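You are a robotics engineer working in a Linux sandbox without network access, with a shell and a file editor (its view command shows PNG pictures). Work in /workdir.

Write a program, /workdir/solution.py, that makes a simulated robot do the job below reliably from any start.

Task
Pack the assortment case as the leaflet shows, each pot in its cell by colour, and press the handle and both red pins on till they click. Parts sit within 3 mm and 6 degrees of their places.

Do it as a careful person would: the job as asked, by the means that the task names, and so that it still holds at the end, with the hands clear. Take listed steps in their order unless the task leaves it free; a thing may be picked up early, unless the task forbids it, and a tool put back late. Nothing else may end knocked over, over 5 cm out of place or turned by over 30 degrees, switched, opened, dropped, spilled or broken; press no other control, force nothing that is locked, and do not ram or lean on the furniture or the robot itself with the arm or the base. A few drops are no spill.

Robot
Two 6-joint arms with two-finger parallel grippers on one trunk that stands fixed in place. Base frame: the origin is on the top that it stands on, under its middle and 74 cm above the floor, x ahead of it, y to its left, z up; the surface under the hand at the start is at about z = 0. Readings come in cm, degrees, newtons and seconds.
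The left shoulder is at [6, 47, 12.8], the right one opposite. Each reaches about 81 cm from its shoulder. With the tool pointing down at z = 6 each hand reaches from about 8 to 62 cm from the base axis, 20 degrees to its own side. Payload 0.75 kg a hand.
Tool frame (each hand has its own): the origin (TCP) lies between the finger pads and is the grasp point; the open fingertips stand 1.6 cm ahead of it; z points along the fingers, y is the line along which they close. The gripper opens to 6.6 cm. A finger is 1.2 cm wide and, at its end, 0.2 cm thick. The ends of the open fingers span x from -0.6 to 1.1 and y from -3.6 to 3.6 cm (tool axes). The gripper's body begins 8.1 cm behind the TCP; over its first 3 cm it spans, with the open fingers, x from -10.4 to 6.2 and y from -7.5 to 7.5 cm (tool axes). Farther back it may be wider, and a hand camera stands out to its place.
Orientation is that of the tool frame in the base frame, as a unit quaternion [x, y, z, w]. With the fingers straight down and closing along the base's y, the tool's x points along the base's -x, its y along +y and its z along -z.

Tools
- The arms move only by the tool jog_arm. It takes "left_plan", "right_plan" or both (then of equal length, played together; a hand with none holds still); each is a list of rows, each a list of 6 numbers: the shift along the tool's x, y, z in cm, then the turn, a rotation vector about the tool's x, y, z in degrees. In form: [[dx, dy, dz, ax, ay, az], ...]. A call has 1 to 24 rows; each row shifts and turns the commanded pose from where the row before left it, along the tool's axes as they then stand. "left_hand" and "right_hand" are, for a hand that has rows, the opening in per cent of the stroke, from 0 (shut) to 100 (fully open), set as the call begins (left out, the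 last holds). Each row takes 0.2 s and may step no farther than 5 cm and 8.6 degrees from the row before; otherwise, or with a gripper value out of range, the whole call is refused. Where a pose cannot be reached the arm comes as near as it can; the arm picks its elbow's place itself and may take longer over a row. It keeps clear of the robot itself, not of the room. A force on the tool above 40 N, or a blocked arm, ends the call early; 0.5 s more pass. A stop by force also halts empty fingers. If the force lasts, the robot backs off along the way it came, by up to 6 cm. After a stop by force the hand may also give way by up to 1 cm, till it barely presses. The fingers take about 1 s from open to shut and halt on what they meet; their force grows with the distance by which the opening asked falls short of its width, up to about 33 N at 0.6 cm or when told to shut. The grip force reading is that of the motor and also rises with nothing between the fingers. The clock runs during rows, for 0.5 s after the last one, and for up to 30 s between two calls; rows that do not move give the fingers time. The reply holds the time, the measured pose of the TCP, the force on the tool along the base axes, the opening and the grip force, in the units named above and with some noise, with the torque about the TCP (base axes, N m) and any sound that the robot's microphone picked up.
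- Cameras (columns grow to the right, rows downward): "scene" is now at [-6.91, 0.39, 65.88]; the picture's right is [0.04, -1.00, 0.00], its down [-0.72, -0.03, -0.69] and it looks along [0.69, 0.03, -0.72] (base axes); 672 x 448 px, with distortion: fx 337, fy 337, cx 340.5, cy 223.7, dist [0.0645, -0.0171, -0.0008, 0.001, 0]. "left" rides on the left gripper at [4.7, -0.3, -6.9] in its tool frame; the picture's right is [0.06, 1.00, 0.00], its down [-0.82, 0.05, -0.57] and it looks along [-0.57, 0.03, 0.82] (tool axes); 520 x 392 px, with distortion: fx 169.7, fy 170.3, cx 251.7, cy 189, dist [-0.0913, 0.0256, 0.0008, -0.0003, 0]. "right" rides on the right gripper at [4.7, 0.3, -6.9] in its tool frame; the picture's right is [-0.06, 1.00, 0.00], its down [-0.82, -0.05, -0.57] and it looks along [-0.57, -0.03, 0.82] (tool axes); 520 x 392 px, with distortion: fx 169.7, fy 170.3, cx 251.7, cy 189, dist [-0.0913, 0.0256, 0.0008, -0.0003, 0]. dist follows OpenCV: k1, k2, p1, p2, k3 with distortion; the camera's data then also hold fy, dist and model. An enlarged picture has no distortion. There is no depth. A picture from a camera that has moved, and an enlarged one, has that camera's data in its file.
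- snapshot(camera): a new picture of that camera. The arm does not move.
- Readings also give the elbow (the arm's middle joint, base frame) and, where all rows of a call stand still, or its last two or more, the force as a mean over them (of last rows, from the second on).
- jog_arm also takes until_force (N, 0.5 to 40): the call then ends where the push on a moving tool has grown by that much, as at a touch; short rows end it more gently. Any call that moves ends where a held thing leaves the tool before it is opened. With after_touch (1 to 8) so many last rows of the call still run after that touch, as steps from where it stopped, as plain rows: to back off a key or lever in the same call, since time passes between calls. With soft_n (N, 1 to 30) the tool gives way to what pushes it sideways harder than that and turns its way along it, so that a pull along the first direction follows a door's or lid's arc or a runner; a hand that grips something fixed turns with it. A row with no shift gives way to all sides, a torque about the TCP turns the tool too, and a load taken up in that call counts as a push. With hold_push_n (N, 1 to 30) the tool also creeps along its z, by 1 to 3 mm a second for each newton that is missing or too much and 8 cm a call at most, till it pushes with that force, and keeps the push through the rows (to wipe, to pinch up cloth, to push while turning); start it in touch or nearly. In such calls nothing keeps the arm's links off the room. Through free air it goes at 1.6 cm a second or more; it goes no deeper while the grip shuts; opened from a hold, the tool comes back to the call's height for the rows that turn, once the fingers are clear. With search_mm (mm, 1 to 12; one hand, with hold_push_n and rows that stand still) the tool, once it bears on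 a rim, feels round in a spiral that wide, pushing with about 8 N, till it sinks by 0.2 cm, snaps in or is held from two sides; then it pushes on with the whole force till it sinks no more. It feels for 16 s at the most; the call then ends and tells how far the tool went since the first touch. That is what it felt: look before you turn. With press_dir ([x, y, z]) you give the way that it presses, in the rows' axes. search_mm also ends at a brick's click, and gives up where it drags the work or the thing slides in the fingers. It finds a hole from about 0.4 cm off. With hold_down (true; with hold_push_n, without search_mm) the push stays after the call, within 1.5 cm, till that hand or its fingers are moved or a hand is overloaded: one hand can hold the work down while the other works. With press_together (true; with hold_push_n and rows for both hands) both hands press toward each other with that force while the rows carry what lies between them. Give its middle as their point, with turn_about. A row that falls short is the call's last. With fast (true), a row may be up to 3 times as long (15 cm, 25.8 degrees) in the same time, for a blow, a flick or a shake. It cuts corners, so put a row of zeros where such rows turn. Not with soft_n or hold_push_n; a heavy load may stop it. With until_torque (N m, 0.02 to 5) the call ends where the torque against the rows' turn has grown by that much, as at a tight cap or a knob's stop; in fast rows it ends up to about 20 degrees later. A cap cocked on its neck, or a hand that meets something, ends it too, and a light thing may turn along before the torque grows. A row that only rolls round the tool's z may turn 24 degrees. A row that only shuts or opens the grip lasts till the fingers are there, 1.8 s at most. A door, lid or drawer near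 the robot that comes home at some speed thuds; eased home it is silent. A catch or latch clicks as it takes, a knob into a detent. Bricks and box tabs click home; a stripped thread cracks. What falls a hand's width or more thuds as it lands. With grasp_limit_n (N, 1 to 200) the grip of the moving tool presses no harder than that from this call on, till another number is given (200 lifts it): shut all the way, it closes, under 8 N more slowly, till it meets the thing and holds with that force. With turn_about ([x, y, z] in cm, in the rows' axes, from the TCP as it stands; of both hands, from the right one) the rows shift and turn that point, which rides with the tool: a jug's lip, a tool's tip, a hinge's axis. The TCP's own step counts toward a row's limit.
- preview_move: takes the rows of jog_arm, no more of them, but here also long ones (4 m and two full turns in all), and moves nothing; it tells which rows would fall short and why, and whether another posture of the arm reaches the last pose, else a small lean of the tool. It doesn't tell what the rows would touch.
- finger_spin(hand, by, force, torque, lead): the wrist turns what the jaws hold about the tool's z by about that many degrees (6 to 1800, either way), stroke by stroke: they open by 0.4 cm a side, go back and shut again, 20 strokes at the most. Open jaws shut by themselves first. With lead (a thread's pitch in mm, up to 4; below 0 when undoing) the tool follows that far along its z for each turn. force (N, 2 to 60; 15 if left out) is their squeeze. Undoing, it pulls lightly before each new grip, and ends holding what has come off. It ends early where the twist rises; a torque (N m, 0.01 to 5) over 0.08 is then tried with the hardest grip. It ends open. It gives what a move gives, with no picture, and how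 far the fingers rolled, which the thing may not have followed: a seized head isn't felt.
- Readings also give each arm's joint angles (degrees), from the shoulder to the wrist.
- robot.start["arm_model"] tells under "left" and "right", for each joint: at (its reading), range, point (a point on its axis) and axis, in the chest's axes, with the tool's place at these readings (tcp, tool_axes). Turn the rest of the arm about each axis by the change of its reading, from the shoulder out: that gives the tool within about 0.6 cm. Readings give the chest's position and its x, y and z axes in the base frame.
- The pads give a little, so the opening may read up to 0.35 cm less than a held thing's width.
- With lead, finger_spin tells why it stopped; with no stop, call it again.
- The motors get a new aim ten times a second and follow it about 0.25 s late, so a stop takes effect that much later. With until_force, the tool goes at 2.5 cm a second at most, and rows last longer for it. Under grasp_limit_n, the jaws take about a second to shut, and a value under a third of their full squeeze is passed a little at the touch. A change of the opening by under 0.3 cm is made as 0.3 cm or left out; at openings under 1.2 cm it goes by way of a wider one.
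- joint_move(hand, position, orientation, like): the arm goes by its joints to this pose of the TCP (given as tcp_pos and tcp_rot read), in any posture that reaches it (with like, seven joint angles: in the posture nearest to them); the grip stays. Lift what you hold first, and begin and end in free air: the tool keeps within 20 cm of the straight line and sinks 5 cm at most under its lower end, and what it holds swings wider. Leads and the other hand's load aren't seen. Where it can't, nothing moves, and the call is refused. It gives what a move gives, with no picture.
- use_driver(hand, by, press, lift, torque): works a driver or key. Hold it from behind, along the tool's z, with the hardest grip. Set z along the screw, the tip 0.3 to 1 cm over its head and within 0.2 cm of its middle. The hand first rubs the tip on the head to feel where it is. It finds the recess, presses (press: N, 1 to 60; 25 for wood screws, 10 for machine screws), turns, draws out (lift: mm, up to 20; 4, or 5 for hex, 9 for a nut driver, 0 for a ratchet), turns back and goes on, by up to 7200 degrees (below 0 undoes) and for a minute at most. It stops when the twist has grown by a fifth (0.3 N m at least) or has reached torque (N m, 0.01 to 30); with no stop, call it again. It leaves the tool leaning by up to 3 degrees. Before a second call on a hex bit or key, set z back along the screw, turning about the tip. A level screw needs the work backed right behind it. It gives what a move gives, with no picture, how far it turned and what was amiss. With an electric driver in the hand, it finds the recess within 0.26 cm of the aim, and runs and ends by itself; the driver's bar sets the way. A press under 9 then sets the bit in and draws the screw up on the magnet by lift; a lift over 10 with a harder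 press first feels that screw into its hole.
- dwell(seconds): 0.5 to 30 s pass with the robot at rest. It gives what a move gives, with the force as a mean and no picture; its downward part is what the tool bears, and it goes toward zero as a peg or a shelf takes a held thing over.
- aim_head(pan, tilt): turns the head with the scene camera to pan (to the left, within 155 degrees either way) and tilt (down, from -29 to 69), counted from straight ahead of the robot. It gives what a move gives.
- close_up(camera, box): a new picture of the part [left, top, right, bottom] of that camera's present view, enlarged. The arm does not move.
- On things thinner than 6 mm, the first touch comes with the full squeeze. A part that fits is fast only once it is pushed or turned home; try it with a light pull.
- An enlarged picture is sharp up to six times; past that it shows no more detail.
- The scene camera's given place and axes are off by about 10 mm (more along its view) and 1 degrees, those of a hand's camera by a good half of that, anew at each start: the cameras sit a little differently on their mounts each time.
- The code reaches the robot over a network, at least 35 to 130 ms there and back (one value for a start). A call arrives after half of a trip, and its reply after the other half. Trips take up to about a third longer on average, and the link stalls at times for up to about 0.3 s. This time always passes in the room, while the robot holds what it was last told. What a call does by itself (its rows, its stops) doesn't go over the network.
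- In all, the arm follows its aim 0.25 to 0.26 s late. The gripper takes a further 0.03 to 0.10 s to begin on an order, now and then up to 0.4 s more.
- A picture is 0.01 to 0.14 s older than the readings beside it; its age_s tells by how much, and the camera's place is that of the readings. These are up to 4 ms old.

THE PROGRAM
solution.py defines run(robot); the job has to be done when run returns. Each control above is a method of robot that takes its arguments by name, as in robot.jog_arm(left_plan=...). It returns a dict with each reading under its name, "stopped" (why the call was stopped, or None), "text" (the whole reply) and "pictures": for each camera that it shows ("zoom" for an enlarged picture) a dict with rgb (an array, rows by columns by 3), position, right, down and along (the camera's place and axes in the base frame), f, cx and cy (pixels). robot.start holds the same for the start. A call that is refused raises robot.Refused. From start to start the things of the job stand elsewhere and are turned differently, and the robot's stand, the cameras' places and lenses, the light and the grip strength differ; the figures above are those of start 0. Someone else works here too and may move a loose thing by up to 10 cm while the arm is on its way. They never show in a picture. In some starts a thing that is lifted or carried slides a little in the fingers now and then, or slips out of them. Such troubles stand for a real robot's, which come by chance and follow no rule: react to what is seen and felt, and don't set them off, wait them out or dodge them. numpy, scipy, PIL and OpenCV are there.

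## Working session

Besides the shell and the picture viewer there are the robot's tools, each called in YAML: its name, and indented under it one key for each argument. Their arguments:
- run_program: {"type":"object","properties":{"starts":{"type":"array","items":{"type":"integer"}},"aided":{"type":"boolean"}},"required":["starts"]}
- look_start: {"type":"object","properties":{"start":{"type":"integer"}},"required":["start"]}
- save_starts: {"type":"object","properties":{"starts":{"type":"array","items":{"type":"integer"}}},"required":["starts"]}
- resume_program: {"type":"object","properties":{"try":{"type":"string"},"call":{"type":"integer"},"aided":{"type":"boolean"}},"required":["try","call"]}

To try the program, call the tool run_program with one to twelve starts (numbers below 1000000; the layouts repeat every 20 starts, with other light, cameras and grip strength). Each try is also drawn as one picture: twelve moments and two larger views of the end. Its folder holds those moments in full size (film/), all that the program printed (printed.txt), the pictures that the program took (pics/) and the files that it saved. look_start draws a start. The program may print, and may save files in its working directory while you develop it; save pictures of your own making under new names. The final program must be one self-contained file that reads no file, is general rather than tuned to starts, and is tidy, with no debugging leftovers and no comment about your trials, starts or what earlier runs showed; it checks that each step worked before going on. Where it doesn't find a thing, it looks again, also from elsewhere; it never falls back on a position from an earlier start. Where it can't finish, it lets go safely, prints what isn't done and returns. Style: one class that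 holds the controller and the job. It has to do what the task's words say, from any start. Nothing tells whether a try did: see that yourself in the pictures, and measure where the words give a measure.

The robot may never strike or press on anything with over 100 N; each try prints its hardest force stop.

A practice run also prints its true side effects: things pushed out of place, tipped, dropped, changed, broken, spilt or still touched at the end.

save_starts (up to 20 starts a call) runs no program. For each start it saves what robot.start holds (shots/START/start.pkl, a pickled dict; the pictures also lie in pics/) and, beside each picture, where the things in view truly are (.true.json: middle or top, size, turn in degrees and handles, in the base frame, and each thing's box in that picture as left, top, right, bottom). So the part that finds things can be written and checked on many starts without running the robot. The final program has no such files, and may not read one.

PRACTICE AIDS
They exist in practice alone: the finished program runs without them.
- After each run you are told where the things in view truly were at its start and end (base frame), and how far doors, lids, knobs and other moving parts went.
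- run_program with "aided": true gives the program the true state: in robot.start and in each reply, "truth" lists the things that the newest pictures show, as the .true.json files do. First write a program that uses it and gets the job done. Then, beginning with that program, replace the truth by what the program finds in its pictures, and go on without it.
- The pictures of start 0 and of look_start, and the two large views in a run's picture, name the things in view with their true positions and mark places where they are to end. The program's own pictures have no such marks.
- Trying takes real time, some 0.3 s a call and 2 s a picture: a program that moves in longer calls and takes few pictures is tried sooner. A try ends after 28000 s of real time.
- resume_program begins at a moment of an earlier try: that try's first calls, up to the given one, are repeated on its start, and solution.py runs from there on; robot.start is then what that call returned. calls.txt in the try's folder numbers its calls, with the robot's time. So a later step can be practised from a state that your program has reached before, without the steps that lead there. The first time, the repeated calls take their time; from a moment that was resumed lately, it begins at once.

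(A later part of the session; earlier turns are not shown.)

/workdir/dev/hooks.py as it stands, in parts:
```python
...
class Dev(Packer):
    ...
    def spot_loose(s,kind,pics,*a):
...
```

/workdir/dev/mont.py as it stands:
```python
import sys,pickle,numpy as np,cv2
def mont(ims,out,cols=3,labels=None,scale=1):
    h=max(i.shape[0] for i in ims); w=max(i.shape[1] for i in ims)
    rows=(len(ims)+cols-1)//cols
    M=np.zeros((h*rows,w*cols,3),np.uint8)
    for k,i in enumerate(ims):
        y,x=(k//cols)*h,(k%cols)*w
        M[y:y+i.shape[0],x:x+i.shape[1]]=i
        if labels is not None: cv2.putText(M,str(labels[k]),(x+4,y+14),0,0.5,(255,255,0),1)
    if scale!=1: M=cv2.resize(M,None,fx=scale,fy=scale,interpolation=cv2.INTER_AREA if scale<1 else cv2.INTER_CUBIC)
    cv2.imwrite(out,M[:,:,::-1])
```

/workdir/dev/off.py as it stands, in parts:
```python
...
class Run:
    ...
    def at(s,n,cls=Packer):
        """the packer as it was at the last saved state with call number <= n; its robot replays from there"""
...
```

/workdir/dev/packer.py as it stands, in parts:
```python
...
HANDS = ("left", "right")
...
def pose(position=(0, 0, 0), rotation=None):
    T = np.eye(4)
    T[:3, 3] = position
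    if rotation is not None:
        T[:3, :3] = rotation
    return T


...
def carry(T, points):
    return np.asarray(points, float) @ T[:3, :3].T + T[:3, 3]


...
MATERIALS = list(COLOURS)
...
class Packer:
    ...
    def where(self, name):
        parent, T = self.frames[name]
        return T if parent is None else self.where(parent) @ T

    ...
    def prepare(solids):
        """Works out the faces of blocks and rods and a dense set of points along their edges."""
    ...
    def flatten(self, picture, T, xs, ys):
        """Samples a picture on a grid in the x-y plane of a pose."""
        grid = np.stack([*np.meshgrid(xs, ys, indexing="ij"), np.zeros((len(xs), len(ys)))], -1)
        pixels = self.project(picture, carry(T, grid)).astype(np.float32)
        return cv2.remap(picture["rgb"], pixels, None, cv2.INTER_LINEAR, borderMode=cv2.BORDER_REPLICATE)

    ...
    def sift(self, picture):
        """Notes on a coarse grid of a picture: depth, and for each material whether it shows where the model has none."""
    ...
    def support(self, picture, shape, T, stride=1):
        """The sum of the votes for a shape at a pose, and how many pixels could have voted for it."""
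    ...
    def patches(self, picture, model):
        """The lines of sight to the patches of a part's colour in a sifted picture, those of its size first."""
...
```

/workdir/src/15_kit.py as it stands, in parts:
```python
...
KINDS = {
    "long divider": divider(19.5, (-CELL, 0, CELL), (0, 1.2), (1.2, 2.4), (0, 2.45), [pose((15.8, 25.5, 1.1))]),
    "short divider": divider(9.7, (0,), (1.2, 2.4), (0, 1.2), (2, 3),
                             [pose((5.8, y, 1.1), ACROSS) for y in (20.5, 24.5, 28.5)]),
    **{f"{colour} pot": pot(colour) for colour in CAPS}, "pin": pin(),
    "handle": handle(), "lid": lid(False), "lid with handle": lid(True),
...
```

View /workdir/runs/018_start148/film.png

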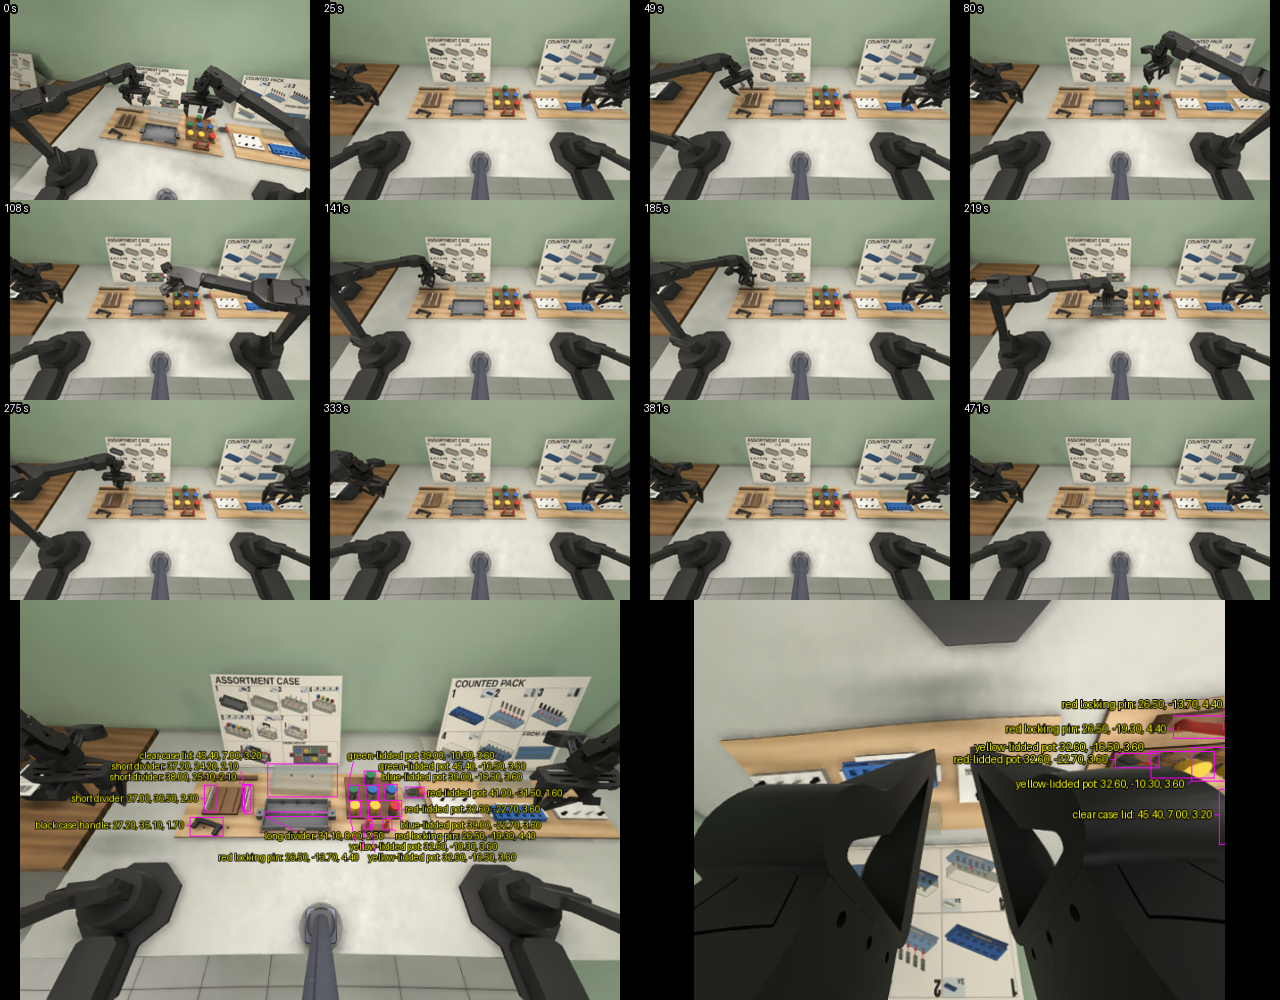

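```bash
cd /workdir && cat dev/m.py dev/off.py; sed -n 116,130p runs/018_start148/log.txt | cut -c1-200; ls runs/018_start148/o | sed -n 20,60p | tr '\n' ' '; ls runs/018_start148/pics | wc -l
```

```text
import sys,glob,cv2; sys.path.insert(0,'/workdir/dev')
from mont import mont
# m.py run cols scale n n n ...  (o/ overlays; prefix p for raw pictures)
d=sorted(glob.glob('/workdir/runs/%s*'%sys.argv[1]))[0]; ims=[]
for n in sys.argv[4:]:
    f=[__import__('off').Run(sys.argv[1]).files[int(n[1:])]] if n[0]=='p' else glob.glob(d+'/o/%04d.jpg'%int(n))
    if f: ims.append(cv2.imread(f[0])[:,:,::-1])
    else: print('no',n)
mont(ims,'/tmp/a.png',int(sys.argv[2]),scale=float(sys.argv[3]))
import sys,glob,pickle,copy,json,time; sys.path.insert(0,'/workdir/dev')
from packer import *
import packer
from mont import mont
np.set_printoptions(suppress=True,precision=2,linewidth=220)
class Run:
    def __init__(s,run):
        s.dir=sorted(glob.glob('/workdir/runs/%s*'%run))[0]; s.D=pickle.load(open(s.dir+'/dev.pkl','rb')); s.calls={c[0]:c for c in s.D['calls']}
        fs=sorted((f for f in glob.glob(s.dir+'/pics/*.png') if '/000_' not in f),key=lambda f:int(f.split('/')[-1].split('_')[0]))
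        ns=[c[0] for c in s.D['calls'] if c[3].get('pictures')]; s.files=dict(zip(ns,fs[-len(ns):]))
    def reply(s,n):
        r=dict(s.calls[n][3])
        if r.get('pictures'):
            r['pictures']={c:dict(p,rgb=cv2.imread(s.files[n])[:,:,::-1].copy()) for c,p in r['pictures'].items()}
        return r
    def at(s,n,cls=Packer):
        """the packer as it was at the last saved state with call number <= n; its robot replays from there"""
        m,info,st=[x for x in s.D['states'] if x[0]<=n][-1]; run=s
        class R:
            start=s.D['start']; k=m; Refused=KeyError
            def __getattr__(r,name):
                def f(**a):
                    r.k+=1; assert run.calls[r.k][1]==name,(r.k,run.calls[r.k][1],name); return run.reply(r.k)
                return f
        p=cls(R()); f0=p.frames; p.__dict__.update(copy.deepcopy(st)); p.info=info; p.grasp={h:Grasp(*g) for h,g in p.grasp.items()}; p.seated={n:Step(x[0],x[1],Site(*x[2]),None) for n,x in p.seated.items()}; p.frames={**f0,**p.frames}
        for name in p.frames:
            so={'board':BOARD,'case':CASE,'leaflet':LEAFLET,'neighbour':NEIGHBOUR}.get(name) or (KINDS[p.parts[name]].solids if name in p.parts else None)
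            if so: p.shapes[name]=p.prepare(so)
        return p
    def pic(s,p,n):
        p.robot.k=n-1; k,a=s.calls[n][1:3]
        return Packer.picture(p,a['camera']) if k=='snapshot' else Packer.picture(p,a['camera'],(0,0,0))
def overlay(v,pic,names,k=1,crop=None):
    im=cv2.resize(pic['rgb'].astype(np.uint8),None,fx=k,fy=k,interpolation=cv2.INTER_CUBIC)
    pr=v.probes(pic,names)
    if len(pr['solid']):
        o,w=v.edge_hits(pic,pr,np.full(len(pr['solid']),4.))
        ok=((np.abs(o)<1.5)&(w>0.25)).any(1)
        for p,g in zip(pr['pixels'],ok):
            q=((p+.5)*k-.5).round().astype(int); im[q[1]:q[1]+1+(k>1),q[0]:q[0]+1+(k>1)]=(0,255,0) if g else (255,0,255)
    if crop is not None:
        c=(v.project(pic,crop[0])*k).astype(int); w,h=crop[1:]; c=np.clip(c,(w//2,h//2),(im.shape[1]-w//2,im.shape[0]-h//2)); im=im[c[1]-h//2:c[1]+h//2,c[0]-w//2:c[0]+w//2]
    return im
142 !!!! TROUBLE the short divider 1 has slipped out
145 glide left err [-0.1   0.12 -0.04] 0.24 F [0.6, 0.3, -3.0] w 0.0
148 travel left [-7.5 41.  20. ] err [-0.07  0.01 -0.16] q [  5. -23. 115.   2.  89.   5.]
===== short divider 1 call 148 t 281.2
151 gather: missing ['short divider'] cpu 2.0
153 gather: missing ['short divider'] cpu 1.2
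154 grip left 6.6 -> 6.61 0.0
155 travel left [ 0.41 23.96 14.9 ] err [ 0.    0.14 -0.19] q [-28.  -6. 114.  -4.  60.  34.]
156 look left at [ 0.41 24.06 14.66] corr 0.07 0.14 marks [457. 595. 324.] cpu 0.1
158 two views: short divider est-true [  9.2  -12.78   4.09] true [ 6.  16.2  2.1] yaw -1.0/-76.8 tilt 0/14.4 cpu 5.0
159 travel left [11.59  8.44 14.55] err [ 0.06  0.07 -0.1 ] q [-39.  27.  74.  -0.  65.  21.]
160 look left at [11.64  8.48 14.56] corr 0.11 0.13 marks [217. 342. 227.] cpu 0.1
162 two views: short divider est-true [ 11.17 -11.95   3.88] true [ 6.  16.2  2.1] yaw -1.0/96.8 tilt 0/36.0 cpu 5.7
ROUTE short divider 1 9.60 left [ 0.62 -3.05  1.2 ] [-1.  0.  0.] meet cpu 0.4
   meet at [-10.19  -7.42  16.02] giver z [ 0.58 -0.34 -0.74] taker z [-0.59  0.45 -0.67] [0.   2.   1.95] [ 0.   -0.21 -0.98]
0099.jpg 0116.jpg 0117.jpg 0118.jpg 0127.jpg 0128.jpg 0130.jpg 0131.jpg 0135.jpg 0136.jpg 0137.jpg 0156.jpg 0157.jpg 0158.jpg 0160.jpg 0161.jpg 0162.jpg 0165.jpg 0166.jpg 0167.jpg 0169.jpg 0170.jpg 0184.jpg 0185.jpg 0186.jpg 0193.jpg 0194.jpg 0195.jpg 0207.jpg 0208.jpg 0209.jpg 0211.jpg 0212.jpg 0213.jpg 0222.jpg 0223.jpg 0225.jpg 0226.jpg 0230.jpg 0231.jpg 0232.jpg 234
```

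```bash
cd /workdir && python3 dev/m.py 018_start148 3 0.8 157 158 p149 161 162 p150 208 209 213
```

```text
(no output)
```

View /tmp/a.png

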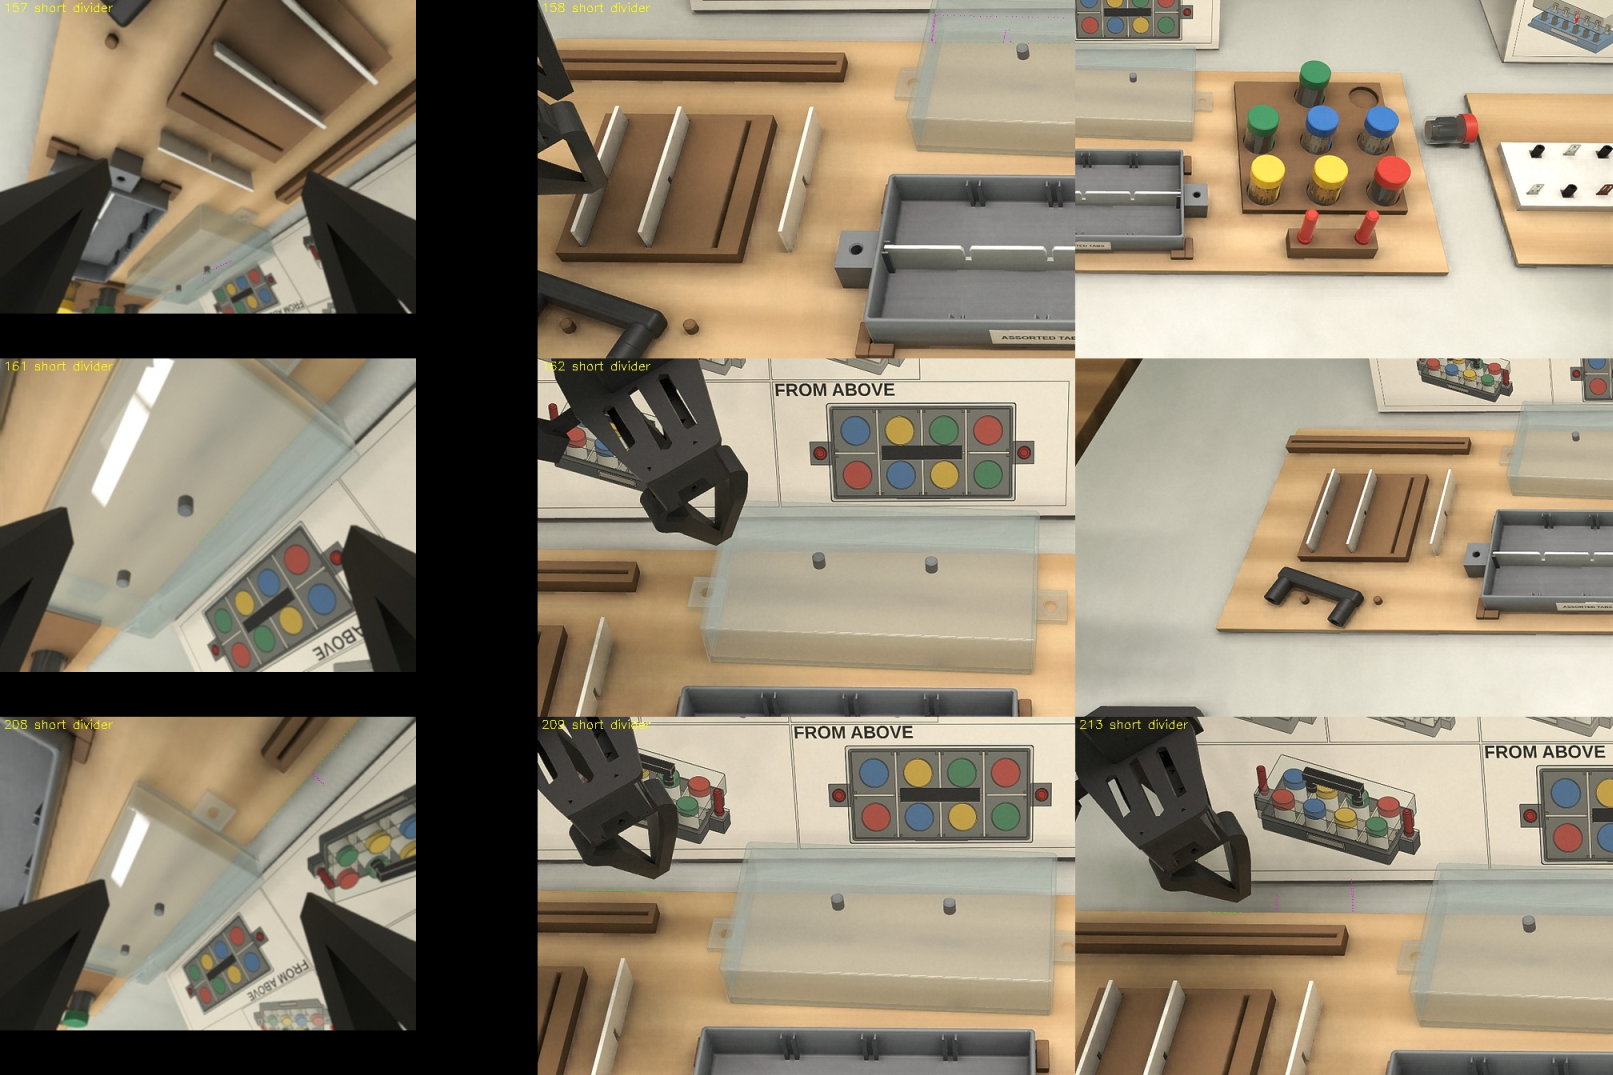

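```bash
cd /workdir && cat > /tmp/s.py <<'EOF'
import sys; sys.path.insert(0,'/workdir/dev')
from off import *
r=Run('018_start148')
for x in r.D['states']:
    if 148<=x[0]<=162: print(x[0],x[1] if not isinstance(x[1],tuple) else x[1][:3])
def state(r,n,tag):
    S=r.D['states']; r.D['states']=[x for x in S if x[0]==n and (x[1]==tag or isinstance(x[1],tuple) and x[1][0]==tag)]
    p=r.at(n); r.D['states']=S; return p
p=state(r,151,'gather'); pics=[r.pic(p,k) for k in (149,150,151)]
ims=[]
def show(p,pic):
    p.sift(pic); m=KINDS['short divider']
    v=pic['votes'][...,MATERIALS.index('white')]
    im=pic['rgb'].astype(np.uint8).copy(); big=cv2.resize(v,im.shape[1::-1],interpolation=cv2.INTER_NEAREST); im[big>0]=(255,0,255)
    eye=p.where(pic['frame'])[:3,3]
    print([ (eye+ray*(2.5-eye[2])/ray[2])[:2].round(1).tolist() for ray in p.patches(pic,m)])
    ims.append(im)
for pic in pics[1:]: show(p,pic)
p=state(r,158,'spot'); pics=[r.pic(p,k) for k in (157,158)]
for pic in pics: show(p,pic)
mont(ims,'/tmp/a.png',2,scale=1)
EOF
python3 -W ignore /tmp/s.py
```

```text
151 gather
152 gather
155 ('left', (), False)
158 ('spot', 'short divider', [157, 158])
159 ('left', (), False)
162 ('spot', 'short divider', [161, 162])
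162 ('route', 'short divider 1', ('case', array([[ 0. , -1. ,  0. ,  0. ],
       [ 1. ,  0. ,  0. , -4.9],
       [ 0. ,  0. ,  1. ,  1.3],
       [ 0. ,  0. ,  0. ,  1. ]])))
[[5.6, 16.0], [13.5, 3.7]]
[[5.7, 16.1], [8.1, 16.2], [3.5, 16.3], [13.5, -1.5]]
[[21.0, -18.7], [17.8, 24.9], [-8.2, 15.9], [18.0, 2.7], [18.1, 13.9], [36.3, 4.5], [17.8, -6.3]]
[[18.7, 4.2], [18.7, 22.3], [18.6, 17.2], [-5.4, 0.7]]
```

View /tmp/a.png

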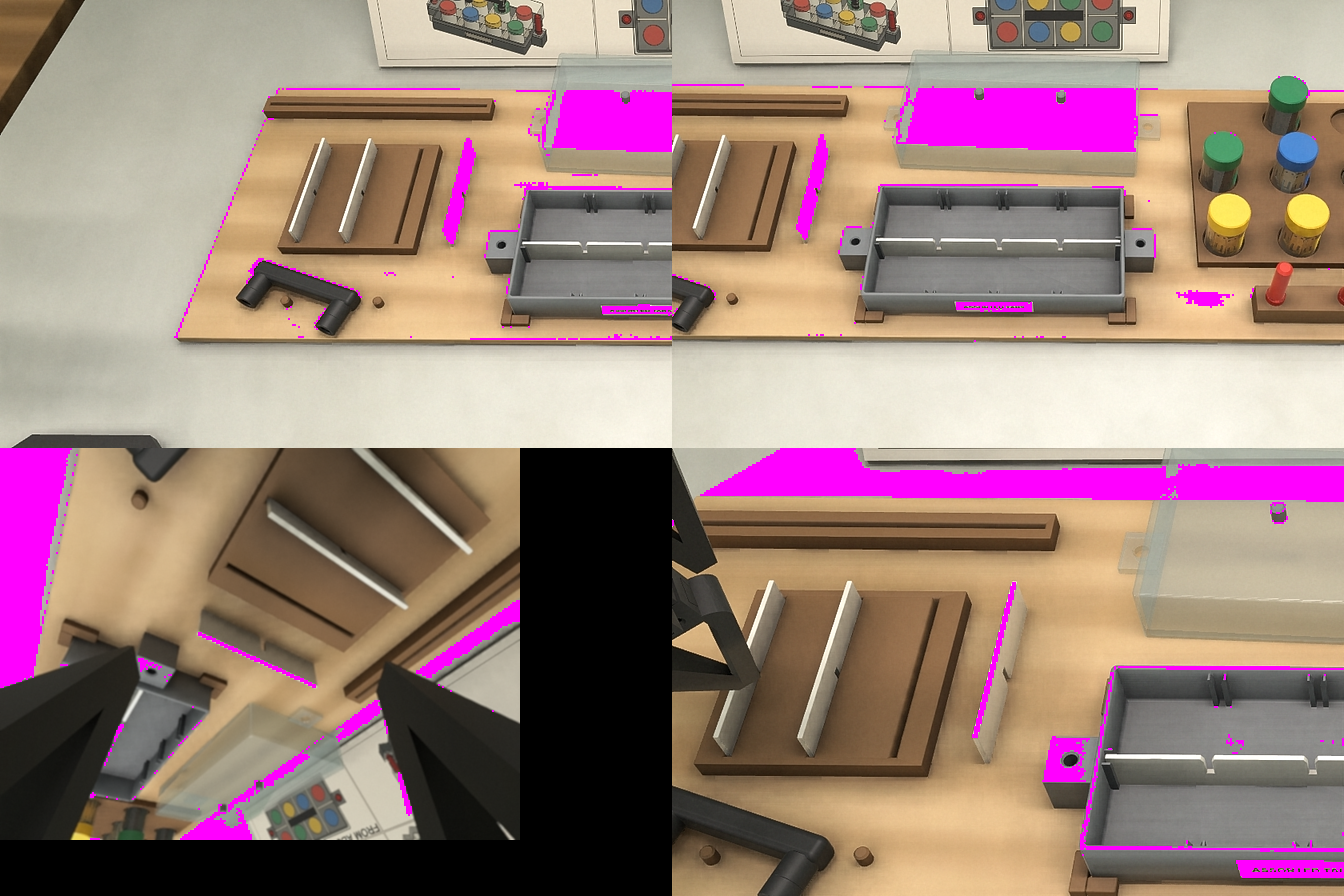

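```bash
cd /workdir && cat > dev/dbg.py <<'EOF'
import sys; sys.path.insert(0,'/workdir/dev')
from off import *
def state(r,n,tag,cls=Packer):
    S=r.D['states']; r.D['states']=[x for x in S if x[0]==n and (x[1]==tag or isinstance(x[1],tuple) and x[1][0]==tag)]
    p=r.at(n,cls); r.D['states']=S; return p
class V(Packer):
    def try_pose(s,kind,T,doubt,pics):
        f=s.fit; got=[]
        def g(*a):
            r=f(*a); got.append(list(r[1].values())[0]); return r
        s.fit=g; sc,T2=super().try_pose(kind,T,doubt,pics); del s.fit
        sh=s.prepare(KINDS[kind].solids); a=KINDS[kind].anchor
        s.tried.append((sc,T2))
        if s.verbose: print('   try',carry(T,a),'->',carry(T2,a),'tilt %.0f'%np.degrees(np.arccos(min(1,T2[2,2]))),'match',got[0].round(),'votes',[s.support(p,sh,T2) for p in pics],'score %.0f'%sc)
        return sc,T2
    verbose=1; tried=[]
def votes(p,pic,kind):
    p.sift(pic); m=KINDS[kind]
    v=pic['votes'][...,MATERIALS.index(m.colour)]
    im=pic['rgb'].astype(np.uint8).copy(); big=cv2.resize(v,im.shape[1::-1],interpolation=cv2.INTER_NEAREST); im[big>0]=(255,0,255)
    eye=p.where(pic['frame'])[:3,3]
    print('patches',[ (eye+ray*(2.5-eye[2])/ray[2])[:2].round(1).tolist() for ray in p.patches(pic,m)])
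    return im
EOF
cat > /tmp/s.py <<'EOF'
import sys; sys.path.insert(0,'/workdir/dev')
from dbg import *
r=Run('018_start148')
print([(k,r.calls[k][1],r.calls[k][2]) for k in range(149,154)])
p=state(r,151,'gather',V); pics=[r.pic(p,k) for k in (149,150,151,152)]
for pic in pics[1:]:
    votes(p,pic,'short divider'); print(p.spot_loose('short divider',[pic]))
EOF
python3 -W ignore /tmp/s.py
```

```text
[(149, 'close_up', {'camera': 'scene', 'box': [308, 169, 500, 297]}), (150, 'close_up', {'camera': 'scene', 'box': [121, 168, 315, 296]}), (151, 'close_up', {'camera': 'scene', 'box': [215, 169, 408, 297]}), (152, 'snapshot', {'camera': 'scene'}), (153, 'close_up', {'camera': 'scene', 'box': [235, 185, 347, 260]})]
patches [[5.6, 16.0], [13.5, 3.7]]
   try [11.68  3.3   4.68] -> [10.22  4.75  4.31] tilt 84 match [  4.  41. -30.] votes [(np.float64(516.0), np.int64(702))] score 0
   try [11.68  3.31  4.68] -> [10.16  4.34  4.31] tilt 86 match [ 10.  48. -33.] votes [(np.float64(519.0), np.int64(705))] score 0
   try [11.68  3.31  4.68] -> [10.18  4.35  4.33] tilt 96 match [ 13.  34. -22.] votes [(np.float64(525.0), np.int64(709))] score 0
   try [11.68  3.3   4.68] -> [10.24  3.54  4.14] tilt 96 match [  0.  42. -40.] votes [(np.float64(588.0), np.int64(692))] score 0
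   try [10.81  3.11  5.71] -> [10.22  4.29  5.67] tilt 0 match [  6.  86. -43.] votes [(np.float64(504.0), np.int64(606))] score 0
   try [10.81  3.11  5.71] -> [10.92  4.34  5.81] tilt 0 match [  9.  86. -40.] votes [(np.float64(489.0), np.int64(603))] score 0
   try [10.81  3.11  5.72] -> [10.52  4.04  5.68] tilt 0 match [  5.  93. -49.] votes [(np.float64(480.0), np.int64(578))] score 0
   try [10.81  3.11  5.72] -> [10.51  4.    5.69] tilt 0 match [  5.  90. -48.] votes [(np.float64(482.0), np.int64(578))] score 0
None
patches [[5.7, 16.1], [8.1, 16.2], [3.5, 16.3], [13.5, -1.5]]
   try [11.65 -1.73  4.67] -> [10.11 -1.77  4.12] tilt 96 match [  0.   0. -39.] votes [(np.float64(603.0), np.int64(705))] score 0
   try [11.65 -1.73  4.67] -> [10.11 -1.7   4.15] tilt 83 match [  0.   1. -39.] votes [(np.float64(615.0), np.int64(709))] score 0
   try [11.64 -1.73  4.68] -> [11.41 -1.52  4.59] tilt 90 match [  2.  82. -56.] votes [(np.float64(619.0), np.int64(637))] score 0
   try [11.64 -1.73  4.68] -> [11.52 -1.59  4.62] tilt 86 match [  3.  91. -58.] votes [(np.float64(638.0), np.int64(650))] score 0
   try [11.65 -1.73  4.68] -> [12.01 -1.17  4.87] tilt 100 match [  3.  90. -55.] votes [(np.float64(466.0), np.int64(568))] score 0
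   try [11.65 -1.73  4.68] -> [12.32 -1.08  5.01] tilt 87 match [  6.  88. -50.] votes [(np.float64(440.0), np.int64(660))] score 0
   try [10.78 -1.84  5.71] -> [11.37 -1.79  5.84] tilt 0 match [  0.  95. -53.] votes [(np.float64(543.0), np.int64(585))] score 0
   try [10.78 -1.84  5.71] -> [10.83 -1.9   5.72] tilt 0 match [  1.  94. -54.] votes [(np.float64(587.0), np.int64(589))] score 0
None
patches [[1.4, -38.6], [-35.6, 50.2], [-35.1, -65.8], [-35.5, -66.2], [6.6, 5.8], [4.7, -12.9], [5.4, 15.9], [-43.0, 0.2], [-43.0, -16.6], [-5.4, -39.1], [-42.1, -42.9], [-42.3, 27.4], [-42.6, 26.2], [-2.5, -42.9], [-42.6, -41.4], [-34.3, 0.7], [9.9, -14.0], [16.1, -51.0], [-8.3, -12.8], [-11.6, -45.3], [-4.8, -16.6], [-6.2, -34.6], [-6.6, -42.4], [1.7, -43.1], [-41.3, 48.7], [-41.3, -65.4], [9.2, 16.5], [-9.2, -43.9]]
   try [7.66 6.15 1.05] -> [7.2  6.17 0.9 ] tilt 86 match [31. 53. 15.] votes [(np.float64(21.0), np.int64(21))] score 143
   try [6.9  5.91 2.1 ] -> [5.67 5.77 1.85] tilt 0 match [32. 55. 10.] votes [(np.float64(0.0), np.int64(0))] score 118
   try [6.9  5.91 2.1 ] -> [6.43 5.99 2.  ] tilt 0 match [15. 55. -7.] votes [(np.float64(16.0), np.int64(16))] score 0
   try [  2.92 -39.73   0.15] -> [  3.29 -41.1    0.65] tilt 93 match [16. 57. -9.] votes [(np.float64(-13.0), np.int64(59))] score 0
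   try [7.66 6.15 1.05] -> [7.19 6.27 0.9 ] tilt 94 match [32. 53. 17.] votes [(np.float64(21.0), np.int64(21))] score 146
   try [  2.92 -39.73   0.15] -> [  3.25 -41.12   0.63] tilt 88 match [21. 61. -7.] votes [(np.float64(-18.0), np.int64(58))] score 0
   try [ -4.66 -39.77   1.2 ] -> [ -4.41 -41.41   1.39] tilt 0 match [25. 58. -6.] votes [(np.float64(-14.0), np.int64(44))] score 0
   try [ -4.66 -39.77   1.2 ] -> [ -4.56 -41.52   1.37] tilt 0 match [30. 61.  2.] votes [(np.float64(-12.0), np.int64(44))] score 0
[[ 0.07 -0.01 -1.    8.22]
 [ 0.   -1.    0.01  6.21]
 [-1.   -0.   -0.07  1.22]
 [ 0.    0.    0.    1.  ]]
```

```bash
cd /workdir && grep -n "DROP\|TROUBLE\|ROUTE\|two views\|new \|lay_down\|grip left 0\|grip right 0\|=====\|   pin" runs/018_start150/log.txt | awk -F: '$1>0' | sed -n '/DROP pin/,$p' | cut -c1-200 | grep -v "NOT FOUND" | head -110; cat dev/reg.py dev/regs.py
```

```text
209:245 #### DROP pin 1 at [ -4.72 -22.09  11.09]
211:247 grip right 0 -> 0.0 25.8
212:248 grip right 0 -> 0.0 26.1
213:249 !!!! TROUBLE the pin 1 has slipped out
216:===== the left pin call 256 t 487.7
218:ROUTE pin 1 4.27 right [0.  0.  5.8] [ 0.    0.5  -0.87] final cpu 0.4
222:      pin 1 [71. 74. 37.]  est-true [-0.03  0.02 -0.  ] true [ -4.7 -21.7   4.4] yaw -56.0/90.0 tilt 0/0.5
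225:      pin 1 [87. 88. 35.]  est-true [-0.03  0.03 -0.  ] true [ -4.7 -21.7   4.4] yaw -56.0/90.0 tilt 0/0.8
228:269 grip right 0 -> 1.05 32.8
231:      pin 1 [79. 85. 34.]  est-true [0.03 0.05 0.01] true [ -4.7 -21.6   8. ] yaw -57.0/90.3 tilt 0/1.7
233:ROUTE pin 1 3.34 right [ 0.01 -0.01  5.55] [ 0.47  0.12 -0.87] final cpu 0.0
234:275 #### DROP pin 1 at [ 0.33 10.08 18.35]
236:277 grip right 0 -> 0.0 23.1
237:278 grip right 0 -> 0.0 23.2
238:279 !!!! TROUBLE the pin 1 has slipped out
240:===== the left pin call 283 t 531.1
270:ROUTE pin 2 4.02 right [0.  0.  5.8] [ 0.    0.5  -0.87] final cpu 0.2
275:      pin 2 [66. 72. 34.]  est-true [-0.04  0.    0.  ] true [ -4.7 -27.3   4.4] yaw -90.0/90.0 tilt 0/1.2
278:      pin 2 [79. 85. 34.]  est-true [-0.05  0.01  0.01] true [ -4.7 -27.3   4.4] yaw -90.0/90.0 tilt 0/1.5
281:340 grip right 0 -> 1.05 32.9
284:      pin 2 [80. 83. 36.]  est-true [-0.02  0.02  0.01] true [ -4.7 -27.4   8. ] yaw -90.0/90.1 tilt 0/2.2
286:ROUTE pin 2 2.91 right [ 0.03 -0.    5.77] [ 0.49 -0.01 -0.87] final cpu 0.0
289:      pin 2 [71. 82. 32.]  est-true [ 0.03 -0.04 -0.01] true [ 0.  12.  10.3] yaw -30.0/150.1 tilt 2/0.2
293:      pin 2 [66. 68. 32.]  est-true [ 0.03 -0.04 -0.03] true [ 0.1 12.   7.4] yaw -31.0/149.6 tilt 2/0.6
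298:      pin 2 [58. 59. 24.]  est-true [-0.04 -0.09  0.05] true [ 0.2 11.4  7.5] yaw -30.0/149.8 tilt 2/0.6
315:      pin 2 [42. 42. 16.]  est-true [-0.07 -0.08  0.04] true [ 0.1 11.4  5.3] yaw -31.0/149.7 tilt 0/2.4
317:===== the right pin call 377 t 664.5
347:423 two views: pin est-true [ 2.01 -0.63  1.5 ] true [-20.8  33.1   0.7] yaw -96.0/-31.0 tilt 92/36.2 cpu 0.5
350:428 two views: pin est-true [ 0.92 -0.27  1.27] true [-20.8  33.1   0.7] yaw -96.0/-125.8 tilt 92/128.4 cpu 2.5
351:ROUTE pin 1 7.60 left [ 0.  -0.3  0.6] [0.   0.91 0.42] meet cpu 0.7
356:      pin 1 0 HIDDEN est-true [ 0.92 -0.27  1.27] true [-20.8  33.1   0.7] yaw -96.0/-125.8 tilt 92/128.4
359:      pin 1 0 HIDDEN est-true [ 0.92 -0.27  1.27] true [-20.8  33.1   0.7] yaw -96.0/-125.8 tilt 92/128.4
362:439 grip left 0 -> 0.0 25.9
364:440 !!!! TROUBLE the fingers missed the pin 1
367:===== the right pin call 448 t 784.0
371:454 two views: pin est-true [ 1.56 -1.05  2.34] true [-20.8  33.1   0.7] yaw -96.0/136.2 tilt 92/144.2 cpu 3.0
372:ROUTE pin 1 6.91 left [ 0.  -0.3  0.6] [0.   0.91 0.42] meet cpu 0.6
377:      pin 1 [33. 87.  7.] UNSEEN est-true [ 1.56 -1.05  2.34] true [-20.8  33.1   0.7] yaw -96.0/136.2 tilt 92/144.2
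379:462 !!!! TROUBLE the pin 1 is not where it should be
382:===== the right pin call 469 t 832.1
412:512 !!!! TROUBLE no pin can be found
414:===== the right pin call 516 t 902.9
443:558 !!!! TROUBLE no pin can be found
445:===== the right pin call 562 t 972.7
450:570 two views: pin est-true [-0.02  0.15 -0.18] true [-20.8  33.1   0.7] yaw -96.0/90.6 tilt 92/83.7 cpu 1.9
453:575 two views: pin est-true [ 1.54 -0.95  2.04] true [-20.8  33.1   0.7] yaw -96.0/-169.4 tilt 92/152.1 cpu 2.8
454:ROUTE pin 1 8.40 left [ 0.  -0.3  0.6] [0.   0.91 0.42] meet cpu 0.7
459:      pin 1 [16. 30.  6.]  est-true [ 1.63 -0.88  2.07] true [-20.8  33.1   0.7] yaw -96.0/-171.0 tilt 92/150.6
462:      pin 1 [ 0. 21. -8.] UNSEEN est-true [ 1.63 -0.88  2.07] true [-20.8  33.1   0.7] yaw -96.0/-171.0 tilt 92/150.6
464:      pin 1 [20. 24. 12.]  est-true [ 1.68 -0.79  1.93] true [-20.8  33.1   0.7] yaw -96.0/-170.8 tilt 92/151.4
467:591 grip left 0 -> 0.0 24.1
469:592 !!!! TROUBLE the fingers missed the pin 1
472:===== the right pin call 598 t 1030.1
476:604 two views: pin est-true [ 1.17 -0.61  1.62] true [-20.8  33.1   0.7] yaw -96.0/113.1 tilt 92/142.2 cpu 3.1
477:ROUTE pin 1 6.85 left [ 0.  -0.3  0.6] [0.   0.91 0.42] meet cpu 0.7
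482:      pin 1 [22. 24. 14.]  est-true [ 1.13 -0.42  1.68] true [-20.8  33.1   0.7] yaw -96.0/111.0 tilt 92/143.8
485:      pin 1 0 HIDDEN est-true [ 1.13 -0.42  1.68] true [-20.8  33.1   0.7] yaw -96.0/111.0 tilt 92/143.8
488:617 grip left 0 -> 0.0 25.8
490:618 !!!! TROUBLE the fingers missed the pin 1
493:===== the right pin call 625 t 1085.8
497:631 two views: pin est-true [ 1.45 -0.81  1.88] true [-20.8  33.1   0.7] yaw -96.0/133.9 tilt 92/142.1 cpu 2.9
498:ROUTE pin 1 6.95 left [ 0.  -0.3  0.6] [0.   0.91 0.42] meet cpu 0.6
503:      pin 1 [23. 25. 15.]  est-true [ 1.2  -0.78  1.87] true [-20.8  33.1   0.7] yaw -96.0/131.5 tilt 92/139.6
506:      pin 1 [15. 15. 11.]  est-true [ 1.15 -0.7   1.85] true [-20.8  33.1   0.7] yaw -96.0/130.1 tilt 92/139.7
509:641 grip left 0 -> 0.0 24.6
511:642 !!!! TROUBLE the fingers missed the pin 1
514:===== the right pin call 649 t 1127.5
518:655 two views: pin est-true [ 1.08 -0.94  1.87] true [-20.8  33.1   0.7] yaw -96.0/131.1 tilt 92/135.6 cpu 2.8
519:ROUTE pin 1 7.46 left [ 0.  -0.3  0.6] [0.   0.91 0.42] meet cpu 0.7
524:      pin 1 [15. 16.  9.]  est-true [ 1.1  -0.78  1.9 ] true [-20.8  33.1   0.7] yaw -96.0/130.1 tilt 92/136.5
527:      pin 1 [17. 17. 10.]  est-true [ 1.11 -0.74  1.91] true [-20.8  33.1   0.7] yaw -96.0/129.6 tilt 92/137.2
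530:668 grip left 0 -> 0.0 23.1
532:669 !!!! TROUBLE the fingers missed the pin 1
535:===== the right pin call 676 t 1182.0
539:682 two views: pin est-true [ 1.53 -1.01  2.04] true [-20.8  33.1   0.7] yaw -96.0/178.6 tilt 92/153.2 cpu 3.2
540:ROUTE pin 1 8.14 left [ 0.  -0.3  0.6] [0.   0.91 0.42] meet cpu 0.8
545:      pin 1 [16. 82. -4.] UNSEEN est-true [ 1.53 -1.01  2.04] true [-20.8  33.1   0.7] yaw -96.0/178.6 tilt 92/153.2
547:690 !!!! TROUBLE the pin 1 is not where it should be
550:===== the right pin call 697 t 1231.1
580:740 !!!! TROUBLE no pin can be found
582:===== the right pin call 744 t 1301.7
587:752 two views: pin est-true [ 0.01  0.18 -0.23] true [-20.8  33.1   0.7] yaw -96.0/90.2 tilt 92/83.0 cpu 1.9
590:757 two views: pin est-true [ 1.06 -0.92  1.77] true [-20.8  33.1   0.7] yaw -96.0/123.4 tilt 92/133.4 cpu 2.5
591:ROUTE pin 1 7.45 left [ 0.  -0.3  0.6] [0.   0.91 0.42] meet cpu 0.5
596:      pin 1 [28. 28. 21.]  est-true [ 0.91 -0.74  1.76] true [-20.8  33.1   0.7] yaw -96.0/120.1 tilt 92/134.1
599:      pin 1 [16. 16. 11.]  est-true [ 0.74 -0.65  1.72] true [-20.8  33.1   0.7] yaw -96.0/117.1 tilt 92/131.7
602:769 grip left 0 -> 0.0 25.6
604:770 !!!! TROUBLE the fingers missed the pin 1
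# replays the looks of some runs; usage: reg.py out.pkl run...
import sys,os; sys.path.insert(0,'/workdir/dev'); os.environ['OMP_NUM_THREADS']='1'
from off import *
cv2.setNumThreads(1)
TRUE={'long divider':'long divider','short divider':'short divider','handle':'black case handle','lid':'clear case lid','lid with handle':'clear case lid','pin':'red locking pin',**{c+' pot':c+'-lidded pot' for c in CAPS}}
class P(Packer):
    def fit(s,*a):
        r=super().fit(*a); s.match=r[1]; s.F=dict(s.frames); return r
def one(run):
    out=[]; rng=np.random.default_rng(1); run,_,lim=run.partition(':'); r=Run(run)
    O=np.array([x for x in r.D['start']['truth'] if x['name']=='long divider'][0]['centre'])-[15.8,25.5,2.3]
    for m,info,st in r.D['states']:
        if not(isinstance(info,tuple) and info[0] in HANDS and info[1]) or lim and m>int(lim): continue
        p=r.at(m,P)
        if p.info!=info: continue
        doubt=dict(p.doubt); before=dict(p.frames)
        try: v=p.look(*info)
        except AssertionError: continue
        truth=next(r.calls[k][3]['truth'] for k in range(p.robot.k,0,-1) if k in r.calls and r.calls[k][3].get('truth')); M=p.match; p.frames=F=p.F
        marks=sum(M[n] for n in M if n not in info[1])
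        for n in info[1]:
            if n not in p.parts or n not in M: continue
            p.frames=dict(F); kind=p.parts[n]; c=p.middle(n) if 'with' not in n else carry(p.where(n),2.25*Z); t=[x for x in truth if x['name']==TRUE[kind]]
            if not t: continue
            x=min(t,key=lambda x:np.linalg.norm(np.array(x['centre'])-O-c)); e=c-(np.array(x['centre'])-O); tilt=np.degrees(np.arccos(min(p.where(n)[2,2],1)))-x['tilt']
            neg=[]
            for d in (1.0,2.5):
                p.frames=dict(F); T=p.where(n); par=F[n][0]; s=unit(rng.normal(size=3)*(1,1,.3))*d; T=pose(s)@T
                p.place(n,T if par is None else inverse(p.where(par))@T,par)
                if sum(p.probes(q,[n])['firm'].sum() for q in p.pictures)>24:
                    mm=p.fit(p.pictures,[n],{n:doubt[n]})[1][n]
                    cc=p.middle(n) if 'with' not in n else carry(p.where(n),2.25*Z)
                    if np.linalg.norm(cc-c)>.6: neg.append(mm)
            out.append(dict(run=run,m=m,name=n,kind=kind,held=n in p.held.values(),M=M[n],e=e,tilt=tilt,neg=neg,marks=marks,v=v[n]))
    return out
if __name__=='__main__':
    from multiprocessing import Pool
    res=sum(Pool(2).map(one,sys.argv[2:],1),[]); pickle.dump(res,open(sys.argv[1],'wb'))
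import sys,pickle,numpy as np
np.set_printoptions(suppress=True,precision=2,linewidth=200)
R=pickle.load(open(sys.argv[1],'rb')); good=[x for x in R if np.linalg.norm(x['e'])<.6]
sh=lambda M:M[0]/max(M[1],24); sc=lambda M:M[2]/max(M[1],24)
for g in ('divider','pot','handle','lid','lid with handle','pin'):
  for held in (0,1):
    X=[x for x in good if (x['kind']==g or x['kind'].endswith(' '+g) and g!='handle') and x['held']==held]
    if not X: continue
    N=[m for x in X for m in x['neg']] or [np.zeros(3)]; P=lambda f,A,q:np.percentile([f(a) for a in A],q)
    print('%-8.8s %d n%4d share'%(g,held,len(X)),P(sh,[x['M'] for x in X],[0,5,50]),'neg',P(sh,N,[50,95,100]),'score',P(sc,[x['M'] for x in X],[0,5,50]),'neg',P(sc,N,[50,95,100]),'rms',np.sqrt(np.mean([x['e']**2 for x in X],0)),'%.1f'%np.sqrt(np.mean([x['tilt']**2 for x in X])))
print('marks',np.percentile([sh(x['marks']) for x in R if np.ndim(x['marks'])],[0,5,50]))
for x in sorted(good,key=lambda x:sh(x['M']))[:int(sys.argv[2])]: print(x['run'],x['m'],x['name'],x['held'],x['M'],x['e'],x['v'])
print('off:')
for x in R:
    if np.linalg.norm(x['e'])>=.3: print(x['run'],x['m'],x['name'],x['held'],x['M'],x['e'],x['v'])
```

```bash
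cd /workdir && cat > /tmp/s.py <<'EOF'
import sys; sys.path.insert(0,'/workdir/dev')
from dbg import *
r=Run('018_start150')
snaps=[k for k in r.files if r.calls[k][1]=='snapshot' and r.calls[k][2]['camera']=='scene']; print(snaps)
p=state(r,575,'spot'); k=[k for k in snaps if k<575][-1]
pic=r.pic(p,k); ims=[]
for h in HANDS:
  for z in (2,):
    T=p.where(h+' stand')@pose(z*Z); xs=np.arange(18,-18,-.05); im=p.flatten(pic,T,xs,xs).astype(np.uint8).copy()
    for g in range(-15,16,5):
        c=int((18-g)/.05); im[c,::4]=(0,255,0); im[::4,c]=(0,255,0)
    cv2.circle(im,(360,360),260,(255,0,0),1); cv2.circle(im,(360,360),186,(255,0,0),1)
    ims.append(im); print(T[:3,3])
ims+= [r.pic(p,k)['rgb'].astype(np.uint8) for k in (574,575)]
mont(ims,'/tmp/a.png',2,scale=1)
EOF
python3 -W ignore /tmp/s.py
```

```text
[8, 191, 287, 383, 473, 520, 566, 701, 748]
[-25.8   43.81   2.  ]
[-25.87 -49.88   1.86]
```

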